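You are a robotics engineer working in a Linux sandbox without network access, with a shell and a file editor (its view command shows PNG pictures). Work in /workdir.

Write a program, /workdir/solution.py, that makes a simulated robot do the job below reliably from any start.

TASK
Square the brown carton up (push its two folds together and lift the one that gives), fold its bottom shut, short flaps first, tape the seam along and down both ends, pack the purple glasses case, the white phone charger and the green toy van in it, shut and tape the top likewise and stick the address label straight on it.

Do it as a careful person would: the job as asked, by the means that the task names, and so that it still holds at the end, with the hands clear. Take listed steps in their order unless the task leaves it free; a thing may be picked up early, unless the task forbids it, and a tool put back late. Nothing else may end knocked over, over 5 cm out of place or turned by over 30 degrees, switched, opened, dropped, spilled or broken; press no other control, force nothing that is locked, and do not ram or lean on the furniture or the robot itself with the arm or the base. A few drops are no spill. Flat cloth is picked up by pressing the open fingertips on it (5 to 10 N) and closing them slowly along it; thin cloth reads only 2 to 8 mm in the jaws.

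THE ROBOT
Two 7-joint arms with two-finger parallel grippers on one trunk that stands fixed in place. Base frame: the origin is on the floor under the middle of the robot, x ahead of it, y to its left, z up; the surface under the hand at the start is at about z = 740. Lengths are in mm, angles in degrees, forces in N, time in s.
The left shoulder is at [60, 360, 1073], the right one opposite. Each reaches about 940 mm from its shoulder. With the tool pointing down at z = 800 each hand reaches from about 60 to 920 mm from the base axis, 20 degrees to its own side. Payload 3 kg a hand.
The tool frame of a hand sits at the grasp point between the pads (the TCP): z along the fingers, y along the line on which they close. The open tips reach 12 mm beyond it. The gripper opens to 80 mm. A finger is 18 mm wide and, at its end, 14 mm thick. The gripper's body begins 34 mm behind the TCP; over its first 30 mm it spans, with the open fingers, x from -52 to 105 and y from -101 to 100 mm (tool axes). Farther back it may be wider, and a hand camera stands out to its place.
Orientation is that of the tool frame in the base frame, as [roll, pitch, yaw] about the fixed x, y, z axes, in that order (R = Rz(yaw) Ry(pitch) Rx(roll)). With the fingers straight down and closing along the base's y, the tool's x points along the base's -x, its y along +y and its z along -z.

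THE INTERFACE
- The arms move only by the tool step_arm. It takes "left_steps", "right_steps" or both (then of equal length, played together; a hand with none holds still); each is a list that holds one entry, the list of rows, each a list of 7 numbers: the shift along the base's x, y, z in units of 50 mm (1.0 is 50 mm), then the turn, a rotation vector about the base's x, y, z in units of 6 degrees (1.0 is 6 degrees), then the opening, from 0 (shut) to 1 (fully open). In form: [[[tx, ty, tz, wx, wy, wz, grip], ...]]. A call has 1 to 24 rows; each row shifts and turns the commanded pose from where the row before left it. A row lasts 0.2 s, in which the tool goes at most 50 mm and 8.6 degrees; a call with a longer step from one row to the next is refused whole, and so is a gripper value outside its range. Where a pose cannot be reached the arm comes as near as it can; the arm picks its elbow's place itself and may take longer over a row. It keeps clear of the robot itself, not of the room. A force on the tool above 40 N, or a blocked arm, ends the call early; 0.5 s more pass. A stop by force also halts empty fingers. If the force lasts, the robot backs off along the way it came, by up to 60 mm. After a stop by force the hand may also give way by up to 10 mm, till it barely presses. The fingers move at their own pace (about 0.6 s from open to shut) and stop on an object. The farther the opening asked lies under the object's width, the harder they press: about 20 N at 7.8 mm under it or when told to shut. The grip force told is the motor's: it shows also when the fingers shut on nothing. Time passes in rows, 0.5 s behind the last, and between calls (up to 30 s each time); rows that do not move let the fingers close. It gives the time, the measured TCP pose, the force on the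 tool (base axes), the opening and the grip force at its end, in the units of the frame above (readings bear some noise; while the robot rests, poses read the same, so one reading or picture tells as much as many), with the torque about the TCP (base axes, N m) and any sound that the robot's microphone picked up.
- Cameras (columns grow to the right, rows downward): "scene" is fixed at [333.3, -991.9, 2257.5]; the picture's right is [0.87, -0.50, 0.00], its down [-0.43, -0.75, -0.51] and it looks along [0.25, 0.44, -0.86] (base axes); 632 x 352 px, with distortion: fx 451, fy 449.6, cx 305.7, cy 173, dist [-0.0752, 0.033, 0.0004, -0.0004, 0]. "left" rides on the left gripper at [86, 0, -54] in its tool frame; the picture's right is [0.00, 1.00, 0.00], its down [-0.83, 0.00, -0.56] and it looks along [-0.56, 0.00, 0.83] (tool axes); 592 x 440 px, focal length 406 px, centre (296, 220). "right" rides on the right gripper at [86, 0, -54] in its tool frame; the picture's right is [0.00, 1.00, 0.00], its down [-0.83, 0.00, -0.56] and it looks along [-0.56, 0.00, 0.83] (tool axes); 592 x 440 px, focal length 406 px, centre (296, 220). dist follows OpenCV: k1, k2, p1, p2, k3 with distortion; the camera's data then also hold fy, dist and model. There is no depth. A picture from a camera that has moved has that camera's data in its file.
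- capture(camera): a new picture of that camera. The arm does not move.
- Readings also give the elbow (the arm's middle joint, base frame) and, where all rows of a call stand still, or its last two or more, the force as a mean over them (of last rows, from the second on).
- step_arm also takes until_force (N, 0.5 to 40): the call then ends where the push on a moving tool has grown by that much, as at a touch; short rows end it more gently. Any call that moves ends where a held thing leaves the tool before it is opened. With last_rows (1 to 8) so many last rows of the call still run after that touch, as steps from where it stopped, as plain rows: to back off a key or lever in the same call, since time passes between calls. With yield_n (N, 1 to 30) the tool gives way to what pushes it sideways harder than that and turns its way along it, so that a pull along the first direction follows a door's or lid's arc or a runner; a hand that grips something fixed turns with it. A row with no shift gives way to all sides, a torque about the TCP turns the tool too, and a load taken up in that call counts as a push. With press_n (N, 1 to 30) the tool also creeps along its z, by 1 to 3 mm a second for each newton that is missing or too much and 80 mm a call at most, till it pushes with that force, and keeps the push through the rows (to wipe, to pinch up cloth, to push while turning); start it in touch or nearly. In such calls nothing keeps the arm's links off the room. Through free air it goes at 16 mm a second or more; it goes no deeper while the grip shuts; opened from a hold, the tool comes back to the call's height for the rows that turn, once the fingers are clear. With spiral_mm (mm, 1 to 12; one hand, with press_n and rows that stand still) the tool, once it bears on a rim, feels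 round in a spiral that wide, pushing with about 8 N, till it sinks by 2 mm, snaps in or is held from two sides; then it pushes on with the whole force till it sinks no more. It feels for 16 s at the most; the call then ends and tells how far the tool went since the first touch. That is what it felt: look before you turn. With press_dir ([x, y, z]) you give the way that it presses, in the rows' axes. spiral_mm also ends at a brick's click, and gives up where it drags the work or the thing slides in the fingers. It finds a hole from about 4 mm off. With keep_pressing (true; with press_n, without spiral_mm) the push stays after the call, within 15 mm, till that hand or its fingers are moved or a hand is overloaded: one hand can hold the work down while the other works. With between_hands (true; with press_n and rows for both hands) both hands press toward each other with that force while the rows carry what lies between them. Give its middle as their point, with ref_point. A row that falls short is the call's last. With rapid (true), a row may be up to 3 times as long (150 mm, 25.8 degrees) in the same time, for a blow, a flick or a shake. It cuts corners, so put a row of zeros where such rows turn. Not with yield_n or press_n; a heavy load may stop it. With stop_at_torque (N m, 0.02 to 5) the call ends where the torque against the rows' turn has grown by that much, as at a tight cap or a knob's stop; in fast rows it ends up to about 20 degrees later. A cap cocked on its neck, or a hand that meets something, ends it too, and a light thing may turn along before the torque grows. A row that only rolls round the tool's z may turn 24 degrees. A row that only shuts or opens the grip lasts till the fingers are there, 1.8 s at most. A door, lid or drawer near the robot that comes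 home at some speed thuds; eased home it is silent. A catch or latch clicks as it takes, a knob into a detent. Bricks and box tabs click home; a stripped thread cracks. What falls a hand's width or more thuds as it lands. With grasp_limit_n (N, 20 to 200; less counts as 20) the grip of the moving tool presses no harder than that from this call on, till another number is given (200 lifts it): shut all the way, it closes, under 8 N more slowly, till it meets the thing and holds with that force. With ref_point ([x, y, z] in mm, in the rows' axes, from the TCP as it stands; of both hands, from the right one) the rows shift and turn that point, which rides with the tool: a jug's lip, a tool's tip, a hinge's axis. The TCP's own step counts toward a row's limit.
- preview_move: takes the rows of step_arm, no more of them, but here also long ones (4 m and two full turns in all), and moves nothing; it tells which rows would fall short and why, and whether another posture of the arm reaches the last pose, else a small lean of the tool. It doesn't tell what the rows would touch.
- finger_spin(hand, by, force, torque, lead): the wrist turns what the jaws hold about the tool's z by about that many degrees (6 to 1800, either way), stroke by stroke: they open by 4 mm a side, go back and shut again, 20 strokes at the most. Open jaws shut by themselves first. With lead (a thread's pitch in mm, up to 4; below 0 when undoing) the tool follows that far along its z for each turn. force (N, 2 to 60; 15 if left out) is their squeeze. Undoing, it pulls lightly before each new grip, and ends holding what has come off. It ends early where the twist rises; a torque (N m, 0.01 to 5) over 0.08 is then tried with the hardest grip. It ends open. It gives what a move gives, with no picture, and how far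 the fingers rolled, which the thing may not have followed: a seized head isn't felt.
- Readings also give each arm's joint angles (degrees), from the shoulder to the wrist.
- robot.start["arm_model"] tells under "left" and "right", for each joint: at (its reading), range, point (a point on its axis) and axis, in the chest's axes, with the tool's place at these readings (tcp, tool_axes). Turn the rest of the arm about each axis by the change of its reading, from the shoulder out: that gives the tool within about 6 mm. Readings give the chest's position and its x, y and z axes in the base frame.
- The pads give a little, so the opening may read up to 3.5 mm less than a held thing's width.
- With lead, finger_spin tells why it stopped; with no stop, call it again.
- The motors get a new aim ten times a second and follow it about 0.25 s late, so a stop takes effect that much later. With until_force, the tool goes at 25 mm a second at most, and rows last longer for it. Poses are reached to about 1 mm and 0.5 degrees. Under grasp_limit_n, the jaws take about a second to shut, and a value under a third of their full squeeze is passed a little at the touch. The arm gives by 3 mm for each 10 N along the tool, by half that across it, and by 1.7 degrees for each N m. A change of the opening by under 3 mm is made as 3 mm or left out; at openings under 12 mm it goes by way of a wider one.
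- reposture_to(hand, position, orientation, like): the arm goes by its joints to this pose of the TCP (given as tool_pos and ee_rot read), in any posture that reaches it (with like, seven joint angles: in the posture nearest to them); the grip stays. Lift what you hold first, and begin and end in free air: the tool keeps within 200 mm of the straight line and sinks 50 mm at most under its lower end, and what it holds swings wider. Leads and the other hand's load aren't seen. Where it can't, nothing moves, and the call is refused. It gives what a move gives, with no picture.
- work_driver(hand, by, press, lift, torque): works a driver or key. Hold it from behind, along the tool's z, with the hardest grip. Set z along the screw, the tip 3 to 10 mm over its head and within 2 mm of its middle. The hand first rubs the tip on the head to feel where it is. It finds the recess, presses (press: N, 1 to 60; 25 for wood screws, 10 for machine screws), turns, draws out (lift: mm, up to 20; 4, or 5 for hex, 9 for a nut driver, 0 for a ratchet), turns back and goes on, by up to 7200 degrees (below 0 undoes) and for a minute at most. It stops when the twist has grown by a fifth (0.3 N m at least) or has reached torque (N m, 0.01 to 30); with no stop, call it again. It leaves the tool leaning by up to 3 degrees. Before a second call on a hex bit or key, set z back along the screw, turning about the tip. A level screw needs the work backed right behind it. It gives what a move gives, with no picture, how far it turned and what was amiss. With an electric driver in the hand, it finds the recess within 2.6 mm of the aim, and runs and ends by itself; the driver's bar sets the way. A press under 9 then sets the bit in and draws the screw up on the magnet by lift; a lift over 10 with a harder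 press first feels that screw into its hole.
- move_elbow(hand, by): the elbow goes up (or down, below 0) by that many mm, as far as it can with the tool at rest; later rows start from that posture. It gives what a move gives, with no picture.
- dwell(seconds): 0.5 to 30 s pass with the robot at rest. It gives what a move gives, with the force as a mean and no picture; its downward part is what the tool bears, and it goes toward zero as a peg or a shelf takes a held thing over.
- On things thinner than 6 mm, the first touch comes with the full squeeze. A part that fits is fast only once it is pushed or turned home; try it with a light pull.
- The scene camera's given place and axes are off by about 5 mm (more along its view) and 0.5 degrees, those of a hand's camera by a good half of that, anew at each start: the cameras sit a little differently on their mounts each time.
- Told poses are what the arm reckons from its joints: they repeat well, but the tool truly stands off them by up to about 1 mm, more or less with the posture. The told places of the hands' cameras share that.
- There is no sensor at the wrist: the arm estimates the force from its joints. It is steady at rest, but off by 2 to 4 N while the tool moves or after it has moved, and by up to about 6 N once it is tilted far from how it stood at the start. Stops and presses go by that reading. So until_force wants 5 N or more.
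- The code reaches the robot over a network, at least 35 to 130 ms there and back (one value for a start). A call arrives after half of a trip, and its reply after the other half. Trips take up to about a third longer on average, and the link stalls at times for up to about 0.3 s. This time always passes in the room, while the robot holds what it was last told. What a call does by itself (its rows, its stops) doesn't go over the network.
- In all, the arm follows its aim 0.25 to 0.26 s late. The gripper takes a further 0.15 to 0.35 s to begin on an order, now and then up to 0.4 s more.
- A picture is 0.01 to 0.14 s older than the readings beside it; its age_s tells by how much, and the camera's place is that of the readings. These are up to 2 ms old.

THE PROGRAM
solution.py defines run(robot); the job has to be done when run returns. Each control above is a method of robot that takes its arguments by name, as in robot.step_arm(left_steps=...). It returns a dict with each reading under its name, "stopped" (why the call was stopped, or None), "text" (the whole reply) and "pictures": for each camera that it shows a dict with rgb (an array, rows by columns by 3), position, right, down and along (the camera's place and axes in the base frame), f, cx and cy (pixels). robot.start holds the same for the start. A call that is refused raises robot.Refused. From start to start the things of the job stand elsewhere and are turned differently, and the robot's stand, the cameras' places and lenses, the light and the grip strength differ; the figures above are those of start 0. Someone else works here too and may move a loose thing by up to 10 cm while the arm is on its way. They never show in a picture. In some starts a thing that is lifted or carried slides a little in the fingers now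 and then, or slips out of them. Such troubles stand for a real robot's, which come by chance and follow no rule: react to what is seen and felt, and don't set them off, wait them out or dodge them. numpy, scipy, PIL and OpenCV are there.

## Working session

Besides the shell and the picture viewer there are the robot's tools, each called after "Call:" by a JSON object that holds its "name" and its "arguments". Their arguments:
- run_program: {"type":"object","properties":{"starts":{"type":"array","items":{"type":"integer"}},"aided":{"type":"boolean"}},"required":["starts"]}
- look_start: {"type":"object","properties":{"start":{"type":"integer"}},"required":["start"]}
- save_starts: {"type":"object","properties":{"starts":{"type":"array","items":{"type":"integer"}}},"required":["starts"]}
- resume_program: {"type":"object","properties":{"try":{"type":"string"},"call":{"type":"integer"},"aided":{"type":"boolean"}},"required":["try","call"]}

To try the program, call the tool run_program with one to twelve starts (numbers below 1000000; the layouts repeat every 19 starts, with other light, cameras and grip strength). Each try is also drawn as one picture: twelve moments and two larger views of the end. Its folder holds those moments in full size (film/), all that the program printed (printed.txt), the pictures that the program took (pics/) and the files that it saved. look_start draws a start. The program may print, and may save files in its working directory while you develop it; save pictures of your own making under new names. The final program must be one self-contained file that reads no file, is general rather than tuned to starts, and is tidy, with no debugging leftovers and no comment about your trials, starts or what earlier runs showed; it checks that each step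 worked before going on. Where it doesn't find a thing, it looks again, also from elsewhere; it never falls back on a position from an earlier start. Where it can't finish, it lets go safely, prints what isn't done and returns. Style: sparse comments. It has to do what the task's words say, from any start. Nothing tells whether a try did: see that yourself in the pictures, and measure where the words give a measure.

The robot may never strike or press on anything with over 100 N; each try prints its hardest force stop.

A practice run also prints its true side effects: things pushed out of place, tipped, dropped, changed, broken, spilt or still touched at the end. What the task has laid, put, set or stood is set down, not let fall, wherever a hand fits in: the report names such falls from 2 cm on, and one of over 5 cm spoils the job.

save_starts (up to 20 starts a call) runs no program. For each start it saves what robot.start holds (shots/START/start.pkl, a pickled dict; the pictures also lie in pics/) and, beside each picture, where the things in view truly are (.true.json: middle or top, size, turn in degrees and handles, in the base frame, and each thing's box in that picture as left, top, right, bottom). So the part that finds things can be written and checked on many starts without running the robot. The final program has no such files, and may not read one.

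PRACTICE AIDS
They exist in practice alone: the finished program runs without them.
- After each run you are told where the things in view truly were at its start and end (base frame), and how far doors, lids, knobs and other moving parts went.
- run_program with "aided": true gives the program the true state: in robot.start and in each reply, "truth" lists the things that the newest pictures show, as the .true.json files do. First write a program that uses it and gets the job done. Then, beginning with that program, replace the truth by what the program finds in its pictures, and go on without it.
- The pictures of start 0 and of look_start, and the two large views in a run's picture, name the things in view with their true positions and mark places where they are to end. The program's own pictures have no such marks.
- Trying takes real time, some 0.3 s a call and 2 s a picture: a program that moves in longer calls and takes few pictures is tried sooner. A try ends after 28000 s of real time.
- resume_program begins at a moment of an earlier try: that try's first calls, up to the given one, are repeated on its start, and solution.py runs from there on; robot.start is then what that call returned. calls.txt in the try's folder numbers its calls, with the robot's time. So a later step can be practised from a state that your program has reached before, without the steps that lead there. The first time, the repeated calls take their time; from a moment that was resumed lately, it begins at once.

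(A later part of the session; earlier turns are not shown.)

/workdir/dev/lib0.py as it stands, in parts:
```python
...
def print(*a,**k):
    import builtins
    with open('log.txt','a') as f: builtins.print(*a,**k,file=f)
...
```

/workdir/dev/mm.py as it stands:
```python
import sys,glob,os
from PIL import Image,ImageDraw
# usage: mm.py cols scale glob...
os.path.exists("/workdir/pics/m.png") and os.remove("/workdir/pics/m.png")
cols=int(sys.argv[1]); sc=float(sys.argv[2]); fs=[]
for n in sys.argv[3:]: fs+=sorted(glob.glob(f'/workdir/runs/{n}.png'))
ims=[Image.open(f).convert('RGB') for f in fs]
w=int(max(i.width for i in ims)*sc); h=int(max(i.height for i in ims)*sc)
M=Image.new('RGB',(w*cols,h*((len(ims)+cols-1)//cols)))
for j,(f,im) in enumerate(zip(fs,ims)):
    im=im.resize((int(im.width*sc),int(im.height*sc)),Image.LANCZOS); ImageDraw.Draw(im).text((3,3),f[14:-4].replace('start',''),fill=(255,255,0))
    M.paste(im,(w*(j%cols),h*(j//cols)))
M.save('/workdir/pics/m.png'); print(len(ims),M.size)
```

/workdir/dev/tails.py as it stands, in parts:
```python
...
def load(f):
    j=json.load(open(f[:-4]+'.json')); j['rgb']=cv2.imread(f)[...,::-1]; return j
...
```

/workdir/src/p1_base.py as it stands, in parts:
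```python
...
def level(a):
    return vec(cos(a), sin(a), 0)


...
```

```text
truly, at the start (base frame, mm): brown carton middle [693.0, -227.0, 742.0], turned -64.0 degrees; purple glasses case middle [657.0, -10.0, 758.0], turned -11.0 degrees; brown carton inside top [653.0, -246.0, 828.0], turned -64.0 degrees; white phone charger middle [638.0, 228.0, 754.0], turned 46.0 degrees; green toy van middle [722.0, 131.0, 759.0], turned 5.0 degrees; address label middle [843.0, 54.0, 815.0], turned -120.0 degrees; brown carton front bottom flap middle [609.0, -268.0, 742.0], turned to 0.0 degrees (shut 90.0, open 0.0); brown carton left bottom flap middle [597.0, -235.0, 749.0], turned to 0.0 degrees (shut 90.0, open 0.0); brown carton back bottom flap middle [684.0, -420.0, 752.0], turned to 0.0 degrees (shut 90.0, open 0.0); brown carton left wall middle [677.0, -195.0, 749.0], turned to 2.0 degrees (shut 90.0, open 0.0); brown carton back wall middle [768.0, -379.0, 752.0], turned to 178.0 degrees (shut 90.0, open 0.0); brown carton left top flap middle [758.0, -155.0, 749.0], turned to 0.0 degrees (shut 90.0, open 0.0); brown carton front top flap middle [777.0, -185.0, 742.0], turned to 0.0 degrees (shut 90.0, open 0.0); brown carton back top flap middle [852.0, -337.0, 752.0], turned to 0.0 degrees (shut 90.0, open 0.0)
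truly, at the end (base frame, mm): brown carton middle [649.0, -221.0, 876.0], turned 2.0 degrees; purple glasses case middle [800.0, 265.0, 758.0], turned -45.0 degrees; white phone charger middle [638.0, 228.0, 754.0], turned 46.0 degrees; green toy van middle [722.0, 131.0, 759.0], turned 5.0 degrees; address label middle [843.0, 54.0, 815.0], turned -120.0 degrees; brown carton back bottom flap middle [651.0, -82.0, 953.0], turned to 53.4 degrees (shut 90.0, open 0.0); brown carton back wall middle [650.0, -47.0, 876.0], turned to 92.3 degrees (shut 90.0, open 0.0); brown carton front bottom flap middle [647.0, -186.0, 953.0], turned to 53.4 degrees (shut 90.0, open 0.0); brown carton left bottom flap middle [570.0, -138.0, 924.0], turned to 89.5 degrees (shut 90.0, open 0.0); brown carton left wall middle [527.0, -138.0, 876.0], turned to 87.7 degrees (shut 90.0, open 0.0)
truly, parts that move: brown carton front bottom flap turns from 90 (shut) to 0 (open) degrees: 0 at the start, -0.3 to 90.3 on the way, 53.4 at the end; brown carton left bottom flap turns from 90 (shut) to 0 (open) degrees: 0 at the start, -58.1 to 163.4 on the way, 89.5 at the end; brown carton back bottom flap turns from 90 (shut) to 0 (open) degrees: 0 at the start, -12 to 90.3 on the way, 53.4 at the end; brown carton left wall turns from 90 (shut) to 0 (open) degrees: 2 at the start, 2 to 134.6 on the way, 87.7 at the end; brown carton back wall turns from 90 (shut) to 0 (open) degrees: 178 at the start, 45.4 to 178 on the way, 92.3 at the end; brown carton left top flap turns from 90 (shut) to 0 (open) degrees: 0 at the start, -1.3 to 0 on the way, -1.2 at the end; brown carton front top flap turns from 90 (shut) to 0 (open) degrees: 0 at the start, 0 to 2.3 on the way, 1.7 at the end; brown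 carton back top flap turns from 90 (shut) to 0 (open) degrees: 0 at the start, -0.5 to 3.7 on the way, 0.4 at the end
FAILED tape_bottom the tape did not take
FAILED tape_bottom the tape did not take
FAILED tape_bottom the tape did not take
FAILED tape_bottom the tape did not take

start 136: the program ran to its end; ended at 662 s after 335 calls; force stops 4, the hardest at 42 N; side effects: none; picture: runs/048_start136/film.png
truly, at the start (base frame, mm): purple glasses case middle [772.0, 22.0, 758.0], turned 69.0 degrees; brown carton inside top [690.0, -185.0, 828.0], turned -90.0 degrees; white phone charger middle [627.0, 19.0, 754.0], turned -128.0 degrees; green toy van middle [809.0, 180.0, 759.0], turned 50.0 degrees; address label middle [875.0, 55.0, 815.0], turned -90.0 degrees; brown carton back bottom flap middle [641.0, -355.0, 752.0], turned to 0.0 degrees (shut 90.0, open 0.0); brown carton front bottom flap middle [641.0, -185.0, 742.0], turned to 0.0 degrees (shut 90.0, open 0.0); brown carton left bottom flap middle [645.0, -150.0, 749.0], turned to 0.0 degrees (shut 90.0, open 0.0); brown carton right bottom flap middle [645.0, -390.0, 745.0], turned to -0.0 degrees (shut 90.0, open 0.0); brown carton back wall middle [735.0, -355.0, 752.0], turned to 178.0 degrees (shut 90.0, open 0.0); brown carton left wall middle [735.0, -150.0, 749.0], turned to 2.0 degrees (shut 90.0, open 0.0); brown carton right wall middle [735.0, -391.0, 745.0], turned to 2.0 degrees (shut 90.0, open 0.0); label feeder middle [901.0, 55.0, 777.0], turned -90.0 degrees; brown carton back top flap middle [829.0, -355.0, 752.0], turned to 0.0 degrees (shut 90.0, open 0.0); brown carton front top flap middle [829.0, -185.0, 742.0], turned to 0.0 degrees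 (shut 90.0, open 0.0); brown carton left top flap middle [825.0, -150.0, 749.0], turned to 0.0 degrees (shut 90.0, open 0.0)
truly, at the end (base frame, mm): brown carton middle [677.0, -216.0, 792.0], turned -179.0 degrees; purple glasses case middle [665.0, 277.0, 758.0], turned 2.0 degrees; brown carton inside top [676.0, -130.0, 748.0], turned -179.0 degrees; white phone charger middle [595.0, -146.0, 761.0], turned -177.0 degrees; green toy van middle [721.0, -133.0, 764.0], turned 93.0 degrees; address label middle [875.0, 55.0, 815.0], turned -90.0 degrees; brown carton back top flap middle [668.0, -12.0, 874.0], turned to -45.0 degrees (shut 90.0, open 0.0); brown carton front top flap middle [677.0, -247.0, 874.0], turned to -44.3 degrees (shut 90.0, open 0.0); brown carton right top flap middle [551.0, -131.0, 882.0], turned to 0.5 degrees (shut 90.0, open 0.0)
truly, parts that move: brown carton back bottom flap turns from 90 (shut) to 0 (open) degrees: 0 at the start, -28.4 to 90.3 on the way, 90 at the end; brown carton front bottom flap turns from 90 (shut) to 0 (open) degrees: 0 at the start, -0.3 to 90.3 on the way, 90 at the end; brown carton left bottom flap turns from 90 (shut) to 0 (open) degrees: 0 at the start, -58.4 to 161.1 on the way, 89.7 at the end; brown carton right bottom flap turns from 90 (shut) to 0 (open) degrees: -0 at the start, -31.5 to 166.8 on the way, 89.7 at the end; brown carton back wall turns from 90 (shut) to 0 (open) degrees: 178 at the start, 45.4 to 178 on the way, 92.3 at the end; brown carton left wall turns from 90 (shut) to 0 (open) degrees: 2 at the start, 2 to 134.6 on the way, 87.7 at the end; brown carton right wall turns from 90 (shut) to 0 (open) degrees: 2 at the start, 2 to 134.6 on the way, 87.7 at the end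; brown carton back top flap turns from 90 (shut) to 0 (open) degrees: 0 at the start, -45.2 to 3.2 on the way, -45 at the end
FAILED pack_case stopped in row 1 (left hand): the force on the tool passed its limit at 41 N (the readings are from after the stop); the commanded pose is now the measured one
FAILED pack_case stopped in row 1 (left hand): the force on the tool passed its limit at 42 N (the readings are from after the stop); the commanded pose is now the measured one
FAILED pack_case stopped in row 1 (left hand): the force on the tool passed its limit at 41 N (the readings are from after the stop); the commanded pose is now the measured one
FAILED pack_case stopped in row 1 (left hand): the force on the tool passed its limit at 40 N (the readings are from after the stop); the commanded pose is now the measured one

start 147: the program ran to its end; ended at 382 s after 193 calls; force stops 0; side effects: post gun on the floor; picture: runs/048_start147/film.png
truly, at the start (base frame, mm): brown carton middle [687.0, -119.0, 742.0], turned -85.0 degrees; purple glasses case middle [726.0, 109.0, 758.0], turned -27.0 degrees; brown carton inside top [642.0, -122.0, 828.0], turned -85.0 degrees; white phone charger middle [753.0, 244.0, 754.0], turned -110.0 degrees; green toy van middle [836.0, 257.0, 759.0], turned 99.0 degrees; address label middle [952.0, 202.0, 815.0], turned -100.0 degrees; brown carton front bottom flap middle [593.0, -126.0, 742.0], turned to 0.0 degrees (shut 90.0, open 0.0); brown carton left bottom flap middle [594.0, -91.0, 749.0], turned to 0.0 degrees (shut 90.0, open 0.0); brown carton back bottom flap middle [607.0, -296.0, 752.0], turned to 0.0 degrees (shut 90.0, open 0.0); brown carton right bottom flap middle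 [614.0, -330.0, 745.0], turned to -0.0 degrees (shut 90.0, open 0.0); brown carton left wall middle [684.0, -84.0, 749.0], turned to 2.0 degrees (shut 90.0, open 0.0); brown carton back wall middle [701.0, -288.0, 752.0], turned to 178.0 degrees (shut 90.0, open 0.0); brown carton left top flap middle [773.0, -76.0, 749.0], turned to 0.0 degrees (shut 90.0, open 0.0); brown carton front top flap middle [780.0, -111.0, 742.0], turned to 0.0 degrees (shut 90.0, open 0.0); brown carton back top flap middle [794.0, -280.0, 752.0], turned to 0.0 degrees (shut 90.0, open 0.0)
truly, at the end (base frame, mm): brown carton middle [645.0, -216.0, 876.0], turned 0.0 degrees; purple glasses case middle [694.0, 382.0, 758.0], turned 0.0 degrees; brown carton inside top [645.0, -129.0, 921.0], turned 0.0 degrees; white phone charger middle [753.0, 244.0, 754.0], turned -110.0 degrees; green toy van middle [836.0, 257.0, 759.0], turned 99.0 degrees; address label middle [952.0, 202.0, 815.0], turned -100.0 degrees; brown carton back bottom flap middle [650.0, -86.0, 927.0], turned to 90.3 degrees (shut 90.0, open 0.0); brown carton back wall middle [650.0, -43.0, 876.0], turned to 91.7 degrees (shut 90.0, open 0.0); brown carton left bottom flap middle [569.0, -131.0, 923.0], turned to 90.0 degrees (shut 90.0, open 0.0); brown carton front bottom flap middle [645.0, -173.0, 927.0], turned to 90.3 degrees (shut 90.0, open 0.0); brown carton left wall middle [525.0, -129.0, 876.0], turned to 88.3 degrees (shut 90.0, open 0.0); brown carton right bottom flap middle [726.0, -128.0, 923.0], turned to 90.0 degrees (shut 90.0, open 0.0)
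truly, parts that move: brown carton front bottom flap turns from 90 (shut) to 0 (open) degrees: 0 at the start, -0.1 to 90.3 on the way, 90.3 at the end; brown carton left bottom flap turns from 90 (shut) to 0 (open) degrees: 0 at the start, -57.8 to 161 on the way, 90 at the end; brown carton back bottom flap turns from 90 (shut) to 0 (open) degrees: 0 at the start, -20.6 to 90.3 on the way, 90.3 at the end; brown carton right bottom flap turns from 90 (shut) to 0 (open) degrees: -0 at the start, -30.7 to 162.4 on the way, 90 at the end; brown carton left wall turns from 90 (shut) to 0 (open) degrees: 2 at the start, 2 to 134.5 on the way, 88.3 at the end; brown carton back wall turns from 90 (shut) to 0 (open) degrees: 178 at the start, 45.5 to 178 on the way, 91.7 at the end; brown carton left top flap turns from 90 (shut) to 0 (open) degrees: 0 at the start, -1.3 to 0 on the way, -0.5 at the end; brown carton front top flap turns from 90 (shut) to 0 (open) degrees: 0 at the start, -1.7 to 3.2 on the way, 1.7 at the end
FAILED tape_bottom the tape was not cut
FAILED tape_bottom right hand out of reach, approached as far as the arm can: row 8 (row 8: the arm would meet the other arm; short by 25.0 mm and 0.0 degrees)
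FAILED tape_bottom right hand out of reach, approached as far as the arm can: row 8 (row 8: the arm would meet the other arm; short by 26.0 mm and 0.0 degrees)
FAILED tape_bottom right hand out of reach, approached as far as the arm can: row 8 (row 8: the arm would meet the other arm; short by 25.0 mm and 0.0 degrees)
```

```bash
cd /workdir; for s in 116 130 126; do dev/lg 048_start$s tape_bottom | cut -c1-140 | sed -n '1,26p' | grep -v -e take: -e look_from -e take_gun -e "see "; done
```

```text
# 048_start116
== tape_bottom
92 t204 tape:469 L 572,-131,1026 F0,0,1 g80.0/0 R 623,-413,1168 F-1,1,0 g80.0/0 |bbf53 fbf48 lbf88 rbf88 @650,-131,927 bf0 
93 t206 tape:470 L 572,-133,941 F-3,2,15 g78.7/0 | @650,-132,927 bf0 
94 t207 tape:471 L 572,-133,941 F-3,2,16 g78.7/0 | @650,-132,927 bf0 
95 t208 tape:471 L 572,-133,941 F-3,2,16 g78.7/0 | @650,-132,927 bf0 
   gun 47 0.359
103 t226 tape:477 R 850,-201,1071 F-3,0,-5 g22.0/23 | @650,-132,927 bf0 
104 t227 tape:477 R 849,-131,1056 F-2,0,-6 g22.0/23 | @650,-132,927 bf0 
   gun 48 0.231
106 t230 tape:481 R 734,-471,1001 F-2,-1,-4 g22.0/23 | @650,-132,927 bf0 
107 t234 put:128 R 762,-593,899 F-1,1,-4 g22.0/23 | @650,-132,927 bf0 
108 t236 lower:104 R 763,-593,780 F-2,0,-2 g22.0/24 | @650,-132,927 bf0 
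109 t237 lower:105 R 763,-594,772 F-2,0,-2 g22.0/22 |bbf86 fbf85 @650,-132,927 bf0 TOUCH
110 t240 release:135 R 762,-593,902 F-3,1,-2 g50.1/0 |bbf86 fbf85 @650,-132,927 bf0 
# 048_start130
== tape_bottom
92 t200 tape:469 L 569,-134,1026 F0,0,2 g80.0/0 R 620,-414,1167 F1,0,-1 g80.0/0 |bbf53 fbf48 @650,-133,927 bf0 
93 t202 tape:470 L 570,-133,941 F-2,0,14 g78.7/0 | @650,-134,927 bf0 
94 t203 tape:471 L 570,-134,941 F-2,0,16 g78.7/0 | @650,-134,927 bf0 
95 t204 tape:471 L 570,-134,941 F-2,0,16 g78.7/0 | @650,-134,927 bf0 
   gun 116 0.206
103 t222 tape:477 R 846,-170,1062 F0,4,-4 g22.0/23 | @650,-134,927 bf0 
104 t224 tape:477 R 845,-135,1054 F-2,3,-4 g22.0/23 | @650,-134,927 bf0 
   gun 115 0.174
106 t228 tape:481 R 730,-473,999 F-2,4,-5 g22.0/23 | @650,-134,927 bf0 
107 t231 put:128 R 722,-662,898 F0,2,-5 g22.0/23 | @650,-134,927 bf0 
108 t233 lower:104 R 721,-662,779 F-1,2,-1 g22.0/23 | @650,-134,927 bf0 
109 t234 lower:105 R 721,-662,771 F1,1,-2 g22.0/23 |bbf85 fbf85 @650,-134,927 bf0 TOUCH
110 t238 release:135 R 720,-662,899 F1,0,-1 g50.0/0 |bbf85 fbf85 @650,-134,927 bf0 
# 048_start126
== tape_bottom
92 t203 tape:469 L 571,-175,1027 F0,1,2 g80.0/0 R 621,-457,1166 F-2,1,0 g80.0/0 |bbf53 fbf48 @650,-178,927 bf0 
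93 t206 tape:470 L 571,-176,942 F0,1,14 g79.2/0 | @650,-178,927 bf0 
94 t206 tape:471 L 571,-176,942 F0,1,15 g79.2/0 | @650,-178,927 bf0 
95 t207 tape:471 L 571,-176,942 F0,1,15 g79.2/0 | @650,-178,927 bf0 
   gun 91 0.276
103 t226 tape:477 R 846,-286,1078 F3,2,-2 g21.8/35 | @650,-178,927 bf0 
104 t227 tape:477 R 847,-181,1053 F3,1,-2 g21.8/35 | @650,-178,927 bf0 
   gun 89 0.276
106 t228 tape:485 R 846,-179,1051 F3,2,-2 g21.8/35 | @650,-178,927 bf0 
107 t231 tape:486 R 834,-181,1079 F7,3,-4 g22.2/35 | @650,-178,927 bf0 heard: rip
108 t234 tape:492 R 819,-180,1120 F3,3,-1 g21.8/35 | @650,-178,927 bf0 
109 t237 tape:493 R 773,-178,1125 F4,4,7 g21.8/35 | @650,-178,927 bf0 heard: rip
110 t239 tape:494 R 728,-177,1125 F3,2,7 g21.8/35 | @650,-178,927 bf0 heard: rip
111 t244 tape:497 L 651,-112,947 F-1,2,2 g80.0/0 | @650,-178,927 bf0 
112 t245 tape:499 L 652,-112,944 F-2,4,14 g80.0/0 | @650,-178,927 bf0 
113 t246 tape:500 L 652,-112,944 F-2,4,16 g80.0/0 | @650,-178,927 bf0 
```

```bash
cd /workdir && for d in runs/048_*; do echo -n "${d: -3} grip $(grep -m1 'tape:477' $d/log.txt | grep -o '/[0-9]* ' | head -1): "; grep -e '^   gun' -e FAILED $d/log.txt | sed 's/   gun //; s/FAILED.*/F/' | head -13 | tr '\n' '|'; echo; done; python3 dev/mm.py 4 .5 '048_start116/v102r' '048_start116/v105r' '048_start130/v102r' '048_start130/v105r' '048_start126/v102r' '048_start126/v105r' '048_start130/v11[5-9]r' '048_start130/v12[0-2]r'
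```

```text
115 grip /29 : F|80 0.373|F|82 0.270|81 0.271|78 0.379|76 0.379|F|F|F|F|
116 grip /23 : 47 0.359|48 0.231|49 0.348|50 0.206|49 0.357|50 0.223|F|52 0.345|53 0.195|52 0.335|52 0.200|57 0.303|58 0.172|
118 grip /33 : 69 0.351|70 0.347|F|F|F|F|
119 grip /22 : 96 0.296|96 0.213|102 0.297|102 0.198|102 0.306|101 0.208|F|97 0.303|97 0.219|102 0.297|102 0.215|104 0.291|104 0.211|
120 grip /24 : 200 0.131|200 0.078|200 0.401|200 0.073|200 0.131|200 0.079|F|200 0.135|200 0.074|89 0.300|200 0.068|200 0.128|200 0.070|
122 grip /34 : F|72 0.251|72 0.251|F|70 0.247|70 0.247|
124 grip : F|F|F|F|
125 grip /43 : 83 0.278|82 0.277|F|F|F|F|
126 grip /35 : 91 0.276|89 0.276|90 0.268|84 0.266|
130 grip /23 : 116 0.206|115 0.174|115 0.212|114 0.158|108 0.237|110 0.165|F|110 0.200|110 0.182|F|108 0.211|108 0.168|108 0.209|
136 grip /42 : 96 0.298|95 0.296|F|F|F|F|
147 grip /35 : 74 0.332|74 0.333|F|F|F|F|
8 (1184, 440)
```

View /workdir/pics/m.png

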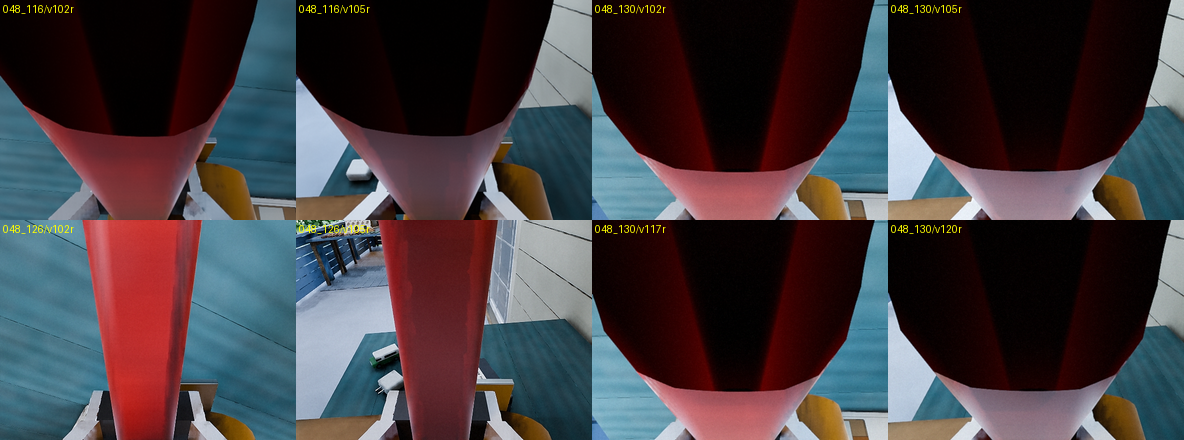

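```bash
cd /workdir && python3 - <<'EOF'
import json,glob
for s in (116,119,120,130,126,115):
    for f in sorted(glob.glob(f'runs/048_start{s}/v1[01]*r.json'))[:5]:
        j=json.load(open(f)); t=j['truth'].get('red tape gun')
        if t and t['centre'][2]>800: print(s,f[-10:-5],t['centre'],t['yaw'],t.get('tilt'),[round(x) for x in j['position']],{k:v for k,v in t.items() if k not in('centre','yaw','tilt','name','box')} if s==126 else '')
EOF
for s in 116 120 125; do grep -h -e 'take:11[48]' -e 'square:' runs/048_start$s/log.txt | grep -o 'g[0-9.]*/[0-9]*' | head -9 | tr '\n' ' '; echo; done
for s in 118 147 115; do dev/lg 048_start$s tape_bottom,tape_top | grep -B9 -m1 'not cut' | cut -c1-150; done; dev/lg 048_start126 tape_bottom,tape_top | grep -e 'tape:50[58]' | cut -c1-150
```

```text
116 v102r [800.0, -571.0, 884.0] 6.0 19 [678, -602, 952] 
116 v105r [863.0, -115.0, 1015.0] 104.0 109 [857, -185, 1140] 
116 v117r [800.0, -572.0, 883.0] 5.0 19 [678, -601, 952] 
119 v102r [747.0, -596.0, 884.0] 10.0 19 [629, -633, 952] 
119 v105r [863.0, -117.0, 1017.0] 104.0 109 [855, -185, 1140] 
119 v117r [749.0, -595.0, 884.0] 9.0 19 [629, -631, 952] 
120 v107r [751.0, -698.0, 890.0] 10.0 10 [630, -737, 952] 
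120 v110r [858.0, -190.0, 1014.0] 104.0 109 [852, -259, 1139] 
130 v102r [761.0, -646.0, 885.0] -1.0 18 [634, -661, 952] 
130 v105r [859.0, -122.0, 1013.0] 104.0 108 [851, -189, 1140] 
130 v117r [763.0, -647.0, 884.0] -2.0 19 [636, -661, 951] 
126 v102r [818.0, -577.0, 898.0] 27.0 0 [712, -648, 951] {'size': [307.0, 125.0, 58.0], 'foot_top_z': [868.0, 928.0], 'handles': [[742.0, -634.0, 899.0]]}
126 v105r [861.0, -183.0, 1011.0] 177.0 90 [852, -234, 1138] {'size': [307.0, 125.0, 58.0], 'foot_top_z': [853.0, 1170.0], 'handles': [[851.0, -183.0, 1106.0]]}
g54.0/23 g54.0/24 g46.0/23 g46.0/23 g43.9/0 g43.9/0 g43.9/0 g43.9/0 g3.4/23 
g54.0/24 g54.0/24 g44.1/0 g44.1/0 g44.1/0 g44.1/0 g3.4/24 g3.4/25 g3.4/24 
g34.8/43 g34.8/42 g45.5/43 g45.5/43 g54.0/43 g54.0/43 g44.0/0 g43.6/0 g44.0/0 
106 t243 tape:502 R 394,-133,1062 F2,2,0 g22.0/33 | @649,-136,927 bf0 heard: rip, rip
107 t248 tape:503 R 374,-112,1020 F1,0,2 g22.4/33 | @649,-136,927 bf0 
108 t252 tape:503 R 373,-112,1009 F2,2,3 g23.2/33 | @649,-136,927 bf0 
109 t254 tape:505 R 369,-120,985 F0,2,5 g25.6/33 | @649,-136,927 bf0 heard: rip
110 t257 tape:508 R 389,-131,1027 F2,2,4 g27.6/33 | @649,-136,927 bf0 
111 t259 tape:508 R 422,-132,1051 F-2,1,9 g29.6/32 | @649,-136,927 bf0 heard: rip
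112 t260 tape:508 R 435,-132,1059 F0,0,10 g30.4/32 | @649,-136,927 bf0 heard: rip
113 t261 tape:508 R 447,-133,1066 F2,2,11 g31.6/33 | @649,-136,927 bf0 
114 t262 tape:508 R 458,-133,1070 F0,0,12 g32.4/33 | @649,-136,927 bf0 
FAILED the tape was not cut
107 t245 tape:502 R 393,-131,1061 F2,-2,3 g22.4/35 | @648,-133,927 bf0 heard: rip, rip
108 t250 tape:503 R 374,-109,1022 F0,-2,7 g22.4/35 | @648,-132,927 bf0 
109 t254 tape:503 R 372,-109,1008 F1,-1,7 g23.1/35 | @648,-133,927 bf0 
110 t257 tape:505 R 368,-117,984 F0,-1,8 g26.1/34 | @648,-133,927 bf0 heard: rip
111 t259 tape:508 R 388,-130,1027 F2,0,8 g27.7/35 | @648,-134,927 bf0 
112 t261 tape:508 R 420,-131,1050 F0,-2,11 g29.7/35 | @648,-134,927 bf0 heard: rip
113 t262 tape:508 R 433,-132,1058 F0,-2,14 g30.7/35 | @648,-134,927 bf0 
114 t264 tape:508 R 446,-131,1066 F-1,-2,16 g31.7/35 | @648,-133,927 bf0 heard: rip
115 t264 tape:508 R 456,-132,1070 F-1,-1,18 g32.7/34 | @648,-134,927 bf0 
FAILED the tape was not cut
352 t711 tape:502 R 390,-127,977 F1,-1,2 g21.9/40 |btf90 ftf90 ltf90 rtf90 @643,-128,746 bl-89 heard: rip, rip
353 t716 tape:503 R 347,-121,925 F-3,0,6 g22.8/40 |btf90 ftf90 ltf90 rtf90 @643,-128,746 bl-89 
354 t717 tape:503 R 345,-123,924 F-4,0,7 g22.8/40 |btf90 ftf90 ltf90 rtf90 @643,-128,746 bl-89 
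355 t719 tape:505 R 350,-126,900 F-2,-1,6 g25.8/40 |btf90 ftf90 ltf90 rtf90 @643,-128,746 bl-89 
356 t721 tape:508 R 384,-126,942 F1,0,6 g27.3/40 |btf90 ftf90 ltf90 rtf90 @643,-128,746 bl-89 heard: rip
357 t723 tape:508 R 417,-127,965 F-2,0,10 g29.1/40 |btf90 ftf90 ltf90 rtf90 @643,-128,746 bl-89 heard: rip
358 t724 tape:508 R 429,-127,974 F-1,-1,11 g30.0/40 |btf90 ftf90 ltf90 rtf90 @643,-128,746 bl-89 
359 t726 tape:508 R 442,-126,981 F-3,-1,13 g30.9/40 |btf90 ftf90 ltf90 rtf90 @643,-128,746 bl-89 
360 t727 tape:508 R 453,-127,986 F-2,1,16 g31.8/40 |btf90 ftf90 ltf90 rtf90 @643,-128,746 bl-89 
FAILED the tape was not cut
119 t263 tape:505 R 356,-172,981 F-5,2,-2 g22.2/35 | @654,-178,927 bf1 heard: rip
120 t266 tape:508 R 391,-173,1022 F-2,2,-2 g22.2/35 | @654,-178,927 bf1 heard: rip
121 t268 tape:508 R 424,-174,1045 F0,3,-2 g22.2/34 | @654,-178,927 bf1 heard: rip, snap
287 t600 tape:505 R 354,-174,898 F-5,3,-1 g22.2/35 |btf90 ftf90 ltf90 rtf90 @651,-176,746 bl-88 heard: rip
288 t603 tape:508 R 389,-175,939 F-1,3,-2 g22.2/35 |btf90 ftf90 ltf90 rtf90 @651,-176,746 bl-88 heard: rip
289 t605 tape:508 R 423,-175,962 F-2,2,-2 g22.2/35 |btf90 ftf90 ltf90 rtf90 @651,-176,746 bl-88 heard: snap
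```

```bash
cd /workdir
dev/lg 048_start125 pack_van | cut -c1-215 | tail -12; dev/lg 048_start136 pack_van | cut -c1-215 | tail -8;  dev/lg 048_start126 pack_van | cut -c1-215 | tail -8; grep -h -o 'site.*' runs/048_start147/log.txt | head -1
```

```text
219 t444 set_in:632 L 655,-135,816 F2,1,1 g34.8/43 |btf-44 ftf-45 @652,-130,742 bf-1 
220 t445 set_in:633 L 671,-135,794 F2,1,2 g34.8/43 |btf-44 ftf-45 @652,-130,742 bf-1 
221 t446 lower:104 L 671,-136,786 F1,2,1 g34.8/43 |btf-44 ftf-45 @652,-130,742 bf-1 
222 t447 lower:105 L 671,-136,778 F2,-1,2 g34.8/43 |btf-44 ftf-45 @653,-130,742 bf-1 TOUCH
223 t450 release:135 L 670,-126,798 F3,0,1 g59.8/0 |btf-44 ftf-45 @653,-130,742 bf-1 
224 t452 push_aside:641 L 635,-136,815 F3,1,0 g0.0/34 |btf-44 ftf-45 @653,-130,742 bf-1 
225 t453 push_aside:642 L 635,-136,783 F2,1,2 g0.0/33 |btf-44 ftf-45 @653,-130,742 bf-1 
226 t458 push_aside:643 L 656,-134,794 F0,2,1 g60.4/0 |btf-44 ftf-44 @674,-130,742 bf1 
227 t459 look_in:649 L 655,-135,835 F2,0,1 g80.0/0 |btf-44 ftf-44 @674,-130,742 bf1 
228 t461 look_from:43 L 656,-135,1015 F2,0,2 g80.0/0 |btf-44 ftf-44 @674,-130,742 bf1 
   look_in True [ 722.8 -130.9  272.7] x67 true [723.0, -130.0, 765.0]
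== done pack_van call 229 real 04:43:04 site [ 648. -130.    0.] edge 535
213 t439 release:135 L 667,-127,798 F-2,0,-2 g59.8/0 |btf-45 ftf-44 @650,-130,742 bf0 
214 t441 push_aside:641 L 633,-135,814 F0,-1,-1 g0.0/30 |btf-45 ftf-44 @650,-130,742 bf0 
215 t443 push_aside:642 L 633,-135,783 F-1,-1,-2 g0.0/30 |btf-45 ftf-44 @650,-130,742 bf0 
216 t447 push_aside:643 L 653,-135,794 F0,0,-2 g60.0/0 |btf-45 ftf-44 @673,-130,742 bf1 
217 t448 look_in:649 L 653,-135,835 F-2,0,-1 g80.0/0 |btf-45 ftf-44 @672,-130,742 bf1 
218 t450 look_from:43 L 653,-135,1014 F-1,1,-2 g80.0/0 |btf-45 ftf-44 @672,-130,742 bf1 
   look_in True [ 720.8 -131.5   89.4] x68 true [721.0, -133.0, 765.0]
== done pack_van call 219 real 04:43:19 site [ 648. -130.    0.] edge 529
195 t404 release:135 L 663,-169,798 F0,2,1 g60.1/0 |btf-45 ftf-45 @648,-174,742 bf0 
196 t406 push_aside:641 L 627,-177,815 F0,3,0 g0.0/24 |btf-45 ftf-45 @648,-174,742 bf0 
197 t408 push_aside:642 L 627,-177,784 F0,1,1 g0.0/24 |btf-45 ftf-45 @648,-174,742 bf0 
198 t412 push_aside:643 L 648,-176,795 F2,3,2 g60.1/0 |btf-45 ftf-44 @668,-172,742 bf2 
199 t413 look_in:649 L 648,-176,834 F-2,3,2 g80.0/0 |btf-45 ftf-44 @668,-172,742 bf2 
200 t415 look_from:43 L 648,-177,1014 F0,2,1 g80.0/0 |btf-45 ftf-44 @668,-172,742 bf2 
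   look_in True [ 716.8 -172.5  275.4] x69 true [716.0, -173.0, 765.0]
== done pack_van call 201 real 04:39:18 site [ 648.  -174.9    0. ] edge 533
site [ 648. -130.    0.] edge 552
```

```bash
cd /workdir && dev/lg 048_start124 clear_table | cut -c1-150 | grep -e see -e FAILED | head -9; echo; dev/lg 048_start122 clear_table,pack_van,pack_case | cut -c1-170 | grep -B3 -A5 -e FAILED | cut -c1-150; dev/lg 048_start122 pack_van,pack_case | grep -e look_in -e 'lower:105' | cut -c1-150
```

```text
   see toy van 0.96 [780.4  75.8  70. ] true ([782.0, 77.0, 759.0], 70.0, 0) 0.0s
   see toy van 0.89 [767.1 154.   67.1] true ([769.0, 154.0, 759.0], 66.0, 0) 0.1s
   see toy van 0.96 [767.4 154.1  65.8] true ([769.0, 154.0, 759.0], 66.0, 0) 0.0s
   see glasses case 0.96 [641.3  -8.2  17.4] true ([644.0, -8.0, 758.0], 17.0, 0) 0.0s
   see toy van 0.96 [767.3 153.7  65.9] true ([769.0, 154.0, 759.0], 66.0, 0) 0.0s
   see toy van 0.96 [767.5 154.2  65.9] true ([769.0, 154.0, 759.0], 66.0, 0) 0.0s
FAILED the table could not be cleared
   see toy van 0.97 [767.6 154.4  66. ] true ([769.0, 154.0, 759.0], 66.0, 0) 0.0s
   see toy van 0.96 [767.6 154.4  66. ] true ([769.0, 154.0, 759.0], 66.0, 0) 0.0s

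17 t32 take:113 L 773,104,772 F-3,-1,1 g59.9/0 | @673,-262,747 bf70 
18 t35 take:114 L 773,104,772 F-4,-1,0 g35.1/34 | @673,-262,747 bf70 
19 t36 take:118 L 754,95,823 F1,-1,1 g15.2/0 | @673,-262,747 bf70 stopped in row 4 (left hand): the held thing left the tool; the commanded pose is no
FAILED stopped in row 4 (left hand): the held thing left the tool; the commanded pose is now the measured one
23 t38 release:135 R 535,-430,1236 F0,-2,0 g79.9/0 |  
24 t39 let_go:790 R 535,-430,1236 F0,-2,0 g79.9/0 |  
25 t40 let_go:793 R 536,-490,1176 F0,0,1 g79.9/0 |  
26 t43 release:135 L 732,86,878 F-1,-1,-1 g25.2/0 |  
27 t45 let_go:790 L 733,85,1100 F-1,0,0 g25.2/0 |  
--
257 t519 set_in:633 L 682,-179,808 F-9,4,26 g53.6/33 |btf-45 ftf-44 @676,-172,742 bf1 
258 t519 lower:104 L 682,-180,806 F-12,5,34 g54.0/35 |btf-45 ftf-44 @676,-172,742 bf1 
259 t520 lower:105 L 683,-181,804 F1,-2,1 g55.9/34 |btf-45 ftf-44 @676,-172,742 bf1 stopped in row 3 (left hand): the force on the tool passed its lim
FAILED stopped in row 3 (left hand): the force on the tool passed its limit at 43 N (the readings are from after the stop); the commanded pose is now 
263 t523 release:135 R 650,-444,1224 F0,-1,1 g79.5/0 |btf-45 ftf-44 @677,-172,742 bf1 
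264 t524 let_go:790 R 650,-444,1224 F0,-1,1 g79.5/0 |btf-45 ftf-44 @677,-172,742 bf1 
265 t526 let_go:793 R 536,-490,1176 F2,-1,1 g79.5/0 |btf-45 ftf-44 @677,-172,742 bf1 
266 t531 put_back:764 L 682,90,1060 F2,-1,-1 g55.9/34 |btf-45 ftf-44 @677,-172,746 bl-88 
267 t535 put:128 L 736,306,820 F1,-1,-2 g55.9/34 |btf-45 ftf-44 @677,-172,843 tf1 
236 t482 lower:105 L 674,-176,779 F2,0,0 g32.9/34 |btf-45 ftf-44 @654,-170,742 bf-1 TOUCH
241 t493 look_in:649 L 657,-176,835 F3,0,0 g79.9/0 |btf-45 ftf-44 @676,-172,742 bf1 
   look_in True [ 727.7 -174.3  273. ] x70 true [728.0, -177.0, 766.0]
259 t520 lower:105 L 683,-181,804 F1,-2,1 g55.9/34 |btf-45 ftf-44 @676,-172,742 bf1 stopped in row 3 (left hand): the force on the tool passed its lim
269 t538 lower:105 L 715,306,766 F1,-2,0 g54.8/34 |btf-45 ftf-44 @677,-172,843 tf1 TOUCH
   look_in False [721.7 304.9 180.2] x56 true [721.0, 307.0, 758.0]
289 t577 lower:105 L 684,-179,796 F0,-1,2 g54.0/34 |btf-45 ftf-44 @680,-173,742 bf1 TOUCH
291 t581 look_in:649 L 681,-176,834 F1,-2,0 g79.9/0 |btf-45 ftf-44 @682,-173,742 bf1 
   look_in True [ 684.9 -168.7   91.5] x4 true [684.0, -173.0, 762.0]
```

```bash
cd /workdir; wc -l src/*.py; cat src/p1_base.py
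```

```text
   87 src/dbg.py
   14 src/mk.py
  211 src/p1_base.py
  268 src/p2_vision.py
  149 src/p3_plan.py
  816 src/p4_job.py
 1545 total
"""Squares a carton up, shuts and tapes its bottom, packs it, shuts and tapes its top and labels it."""
import copy
import itertools
from contextlib import suppress

import cv2
import numpy as np
from scipy.optimize import minimize
from scipy.spatial.transform import Rotation

X, Y, Z = np.eye(3)
HANDS = ('left', 'right')
SIDE = {'left': 1, 'right': -1}
TABLE = 740.0


class Trouble(Exception):
    """A step did not work."""


def vec(*v):
    return np.array(v[0] if len(v) == 1 else v, float)


def unit(v):
    return vec(v) / np.linalg.norm(v)


def sin(a):
    return np.sin(np.radians(a))


def cos(a):
    return np.cos(np.radians(a))


def wrap(a, period=360):
    return (a + period / 2) % period - period / 2


def heading(v):
    return np.degrees(np.arctan2(v[1], v[0]))


def level(a):
    return vec(cos(a), sin(a), 0)


def at(p, z):
    return vec(p[0], p[1], z)


def rot(axis, a):
    return Rotation.from_rotvec(unit(axis) * np.radians(a)).as_matrix()


def angle_between(R, Q):
    return np.degrees(Rotation.from_matrix(R @ Q.T).magnitude())


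def frame(z, x):
    z = unit(z)
    x = unit(x - z * (x @ z))
    return np.column_stack([x, np.cross(z, x), z])


def down(camera, lean=0):
    """Fingers down, the camera toward the level direction given; a lean above 0 raises the camera."""
    return frame(camera * sin(lean) - Z * cos(lean), camera * cos(lean) + Z * sin(lean))


DOWN = down(-X)
SHOULDER = {'left': vec(60, 360, 1073), 'right': vec(60, -360, 1073)}
MID_AZIMUTH = {'left': 115, 'right': 245}


def azimuth(hand, R):
    """The camera's heading, counted within the range that the wrist can roll through."""
    a = heading(np.cross(Z, R[:, 1])) if abs(R[2, 1]) < .5 else heading(R[:, 0])
    return MID_AZIMUTH[hand] + wrap(a - MID_AZIMUTH[hand])


def reach_left(hand, p, R):
    """How many mm the arm could stretch beyond this pose."""
    d = R.T @ (SHOULDER[hand] - p) + 207 * Z
    return 715 - np.hypot(np.hypot(d[0], d[1]) - 88, d[2])


def within_reach(hand, p, R):
    for _ in range(3):
        spare = reach_left(hand, p, R)
        p = p + unit(at(SHOULDER[hand] - p, 0)) * (np.clip(spare, 2, 509) - spare)
    return p


class Arms:
    """Moves the hands through waypoints (position, orientation, gap, least rows); None keeps a value."""

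    def __init__(self, robot):
        self.robot = robot
        self.now = robot.start
        self.grip = {h: 0 if self.now[h + '_grasp_force'] > 5 else self.gap(h) / 80 for h in HANDS}
        self.heard = ''
        self.sync()

    def sync(self):
        self.aim = {h: self.pose(h) for h in HANDS}

    def pose(self, h):
        return vec(self.now[h + '_tool_pos']), Rotation.from_euler('xyz', self.now[h + '_ee_rot'], degrees=True).as_matrix()

    def p(self, h):
        return self.aim[h][0].copy()

    def R(self, h):
        return self.aim[h][1].copy()

    def gap(self, h):
        return self.now[h + '_finger_gap']

    def force(self, h):
        return vec(self.now[h + '_ft_force'])

    def leg(self, h, p, R, n):
        """n rows from the aim to this pose, bent where the arm cannot stretch or fold so far."""
        p0, R0 = self.aim[h]
        spin = Rotation.from_matrix(R @ R0.T).as_rotvec()
        places = [p0] + [within_reach(h, p0 + (p - p0) * k, Rotation.from_rotvec(spin * k).as_matrix() @ R0)
                         for k in np.arange(1, n + 1) / n]
        return np.c_[np.diff(places, axis=0) / 50, np.tile(np.degrees(spin) / 6 / n, (n, 1))]

    def plan(self, ways, step, turn):
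        rows = {h: [] for h in ways}
        grip = dict(self.grip)
        for points in itertools.zip_longest(*ways.values()):
            goals, n = {}, 1
            for h, point in zip(ways, points):
                p, R, gap, least = (*(point or ()), None, None, None, None)[:4]
                p, R = goals[h] = self.p(h) if p is None else vec(p), self.R(h) if R is None else R
                if gap is not None:
                    grip[h] = float(np.clip(gap / 80, 0, 1))
                n = max(n, least or 1, int(np.ceil(max(np.linalg.norm(p - self.p(h)) / step, angle_between(R, self.R(h)) / turn))))
            for n in range(n, 3 * n + 1):
                legs = {h: self.leg(h, *goal, n) for h, goal in goals.items()}
                if all(np.linalg.norm(leg[:, :3], axis=1).max() < .98 for leg in legs.values()):
                    break
            for h, leg in legs.items():
                rows[h] += [row + [grip[h]] for row in leg.tolist()]
                self.aim[h] = self.p(h) + 50 * leg[:, :3].sum(0), goals[h][1]
        return rows

    def go(self, left=None, right=None, step=45, turn=8, **options):
        """Returns True where it ended at the touch that until_force asked for."""
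        rows = self.plan({h: w for h, w in zip(HANDS, (left, right)) if w}, step, turn)
        for i in range(0, max(map(len, rows.values())), 24):
            part = {h: r[i:i + 24] for h, r in rows.items()}
            try:
                self.now = self.robot.step_arm(**{h + '_steps': [r] for h, r in part.items()}, **options)
            except self.robot.Refused as why:
                self.sync()
                raise Trouble(f'a move was refused: {why}')
            self.grip.update({h: r[-1][6] for h, r in part.items()})
            lines = self.now['text'].split('\n')
            self.heard += ''.join(' ' + line.strip() for line in lines if line.startswith('heard'))
            why = self.now['stopped'] or next((line for line in lines if 'out of reach' in line), None)
            if why:
                self.sync()
                if 'until_force' in options and 'as was asked' in why:
                    return True
                raise Trouble(why)
        return False

    def move(self, h, *way, **options):
        return self.go(**{h: way}, **options)

    def both(self, pairs, **options):
        return self.go([pair[0] for pair in pairs], [pair[1] for pair in pairs], **options)

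    def path(self, h, p, R, gap=None, over=None):
        """Waypoints to a pose, rolling the wrist the way that it can go, and by way of the height over."""
        p0, R0 = self.aim[h]
        a, b = (p0, vec(p)) if over is None else (at(p0, max(p0[2], over)), at(p, max(p[2], over)))
        way = [(a,)] if a[2] > p0[2] + 1 else []
        roll = azimuth(h, R) - azimuth(h, R0)
        if abs(roll) > 120:
            way.append(((a + b) / 2, rot(Z, roll / 2) @ R0))
        way.append((b, R, gap))
        return way + ([(p,)] if b[2] > p[2] + 1 else [])

    def travel(self, h, p, R, gap=None, over=None):
        self.move(h, *self.path(h, p, R, gap, over))

    def reposture(self, h, p, R):
        """Goes to a pose in free air with the elbow up and the wrist unflipped."""
        like = [0, 15, 0, 100, 0, 75, float(SIDE[h] * (azimuth(h, R) - 180))]
        try:
            self.now = self.robot.reposture_to(hand=h, position=p.tolist(), like=like,
                                               orientation=Rotation.from_matrix(R).as_euler('xyz', degrees=True).tolist())
            self.sync()
        except self.robot.Refused:
            self.travel(h, p, R)

    def shut(self, *hands):
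        self.go(**{h: [(None, None, 0, 6)] for h in hands})

    def bear_down(self, h, force=16):
        for _ in range(2):
            self.move(h, (self.p(h) + np.clip((self.force(h)[2] - force) * .45, -5, 3) * Z,))

    def back_off(self, h, by, gap=None):
        self.move(h, (None, None, gap, 4 if gap else 1), (self.p(h) - by * self.R(h)[:, 2],), step=20)
```

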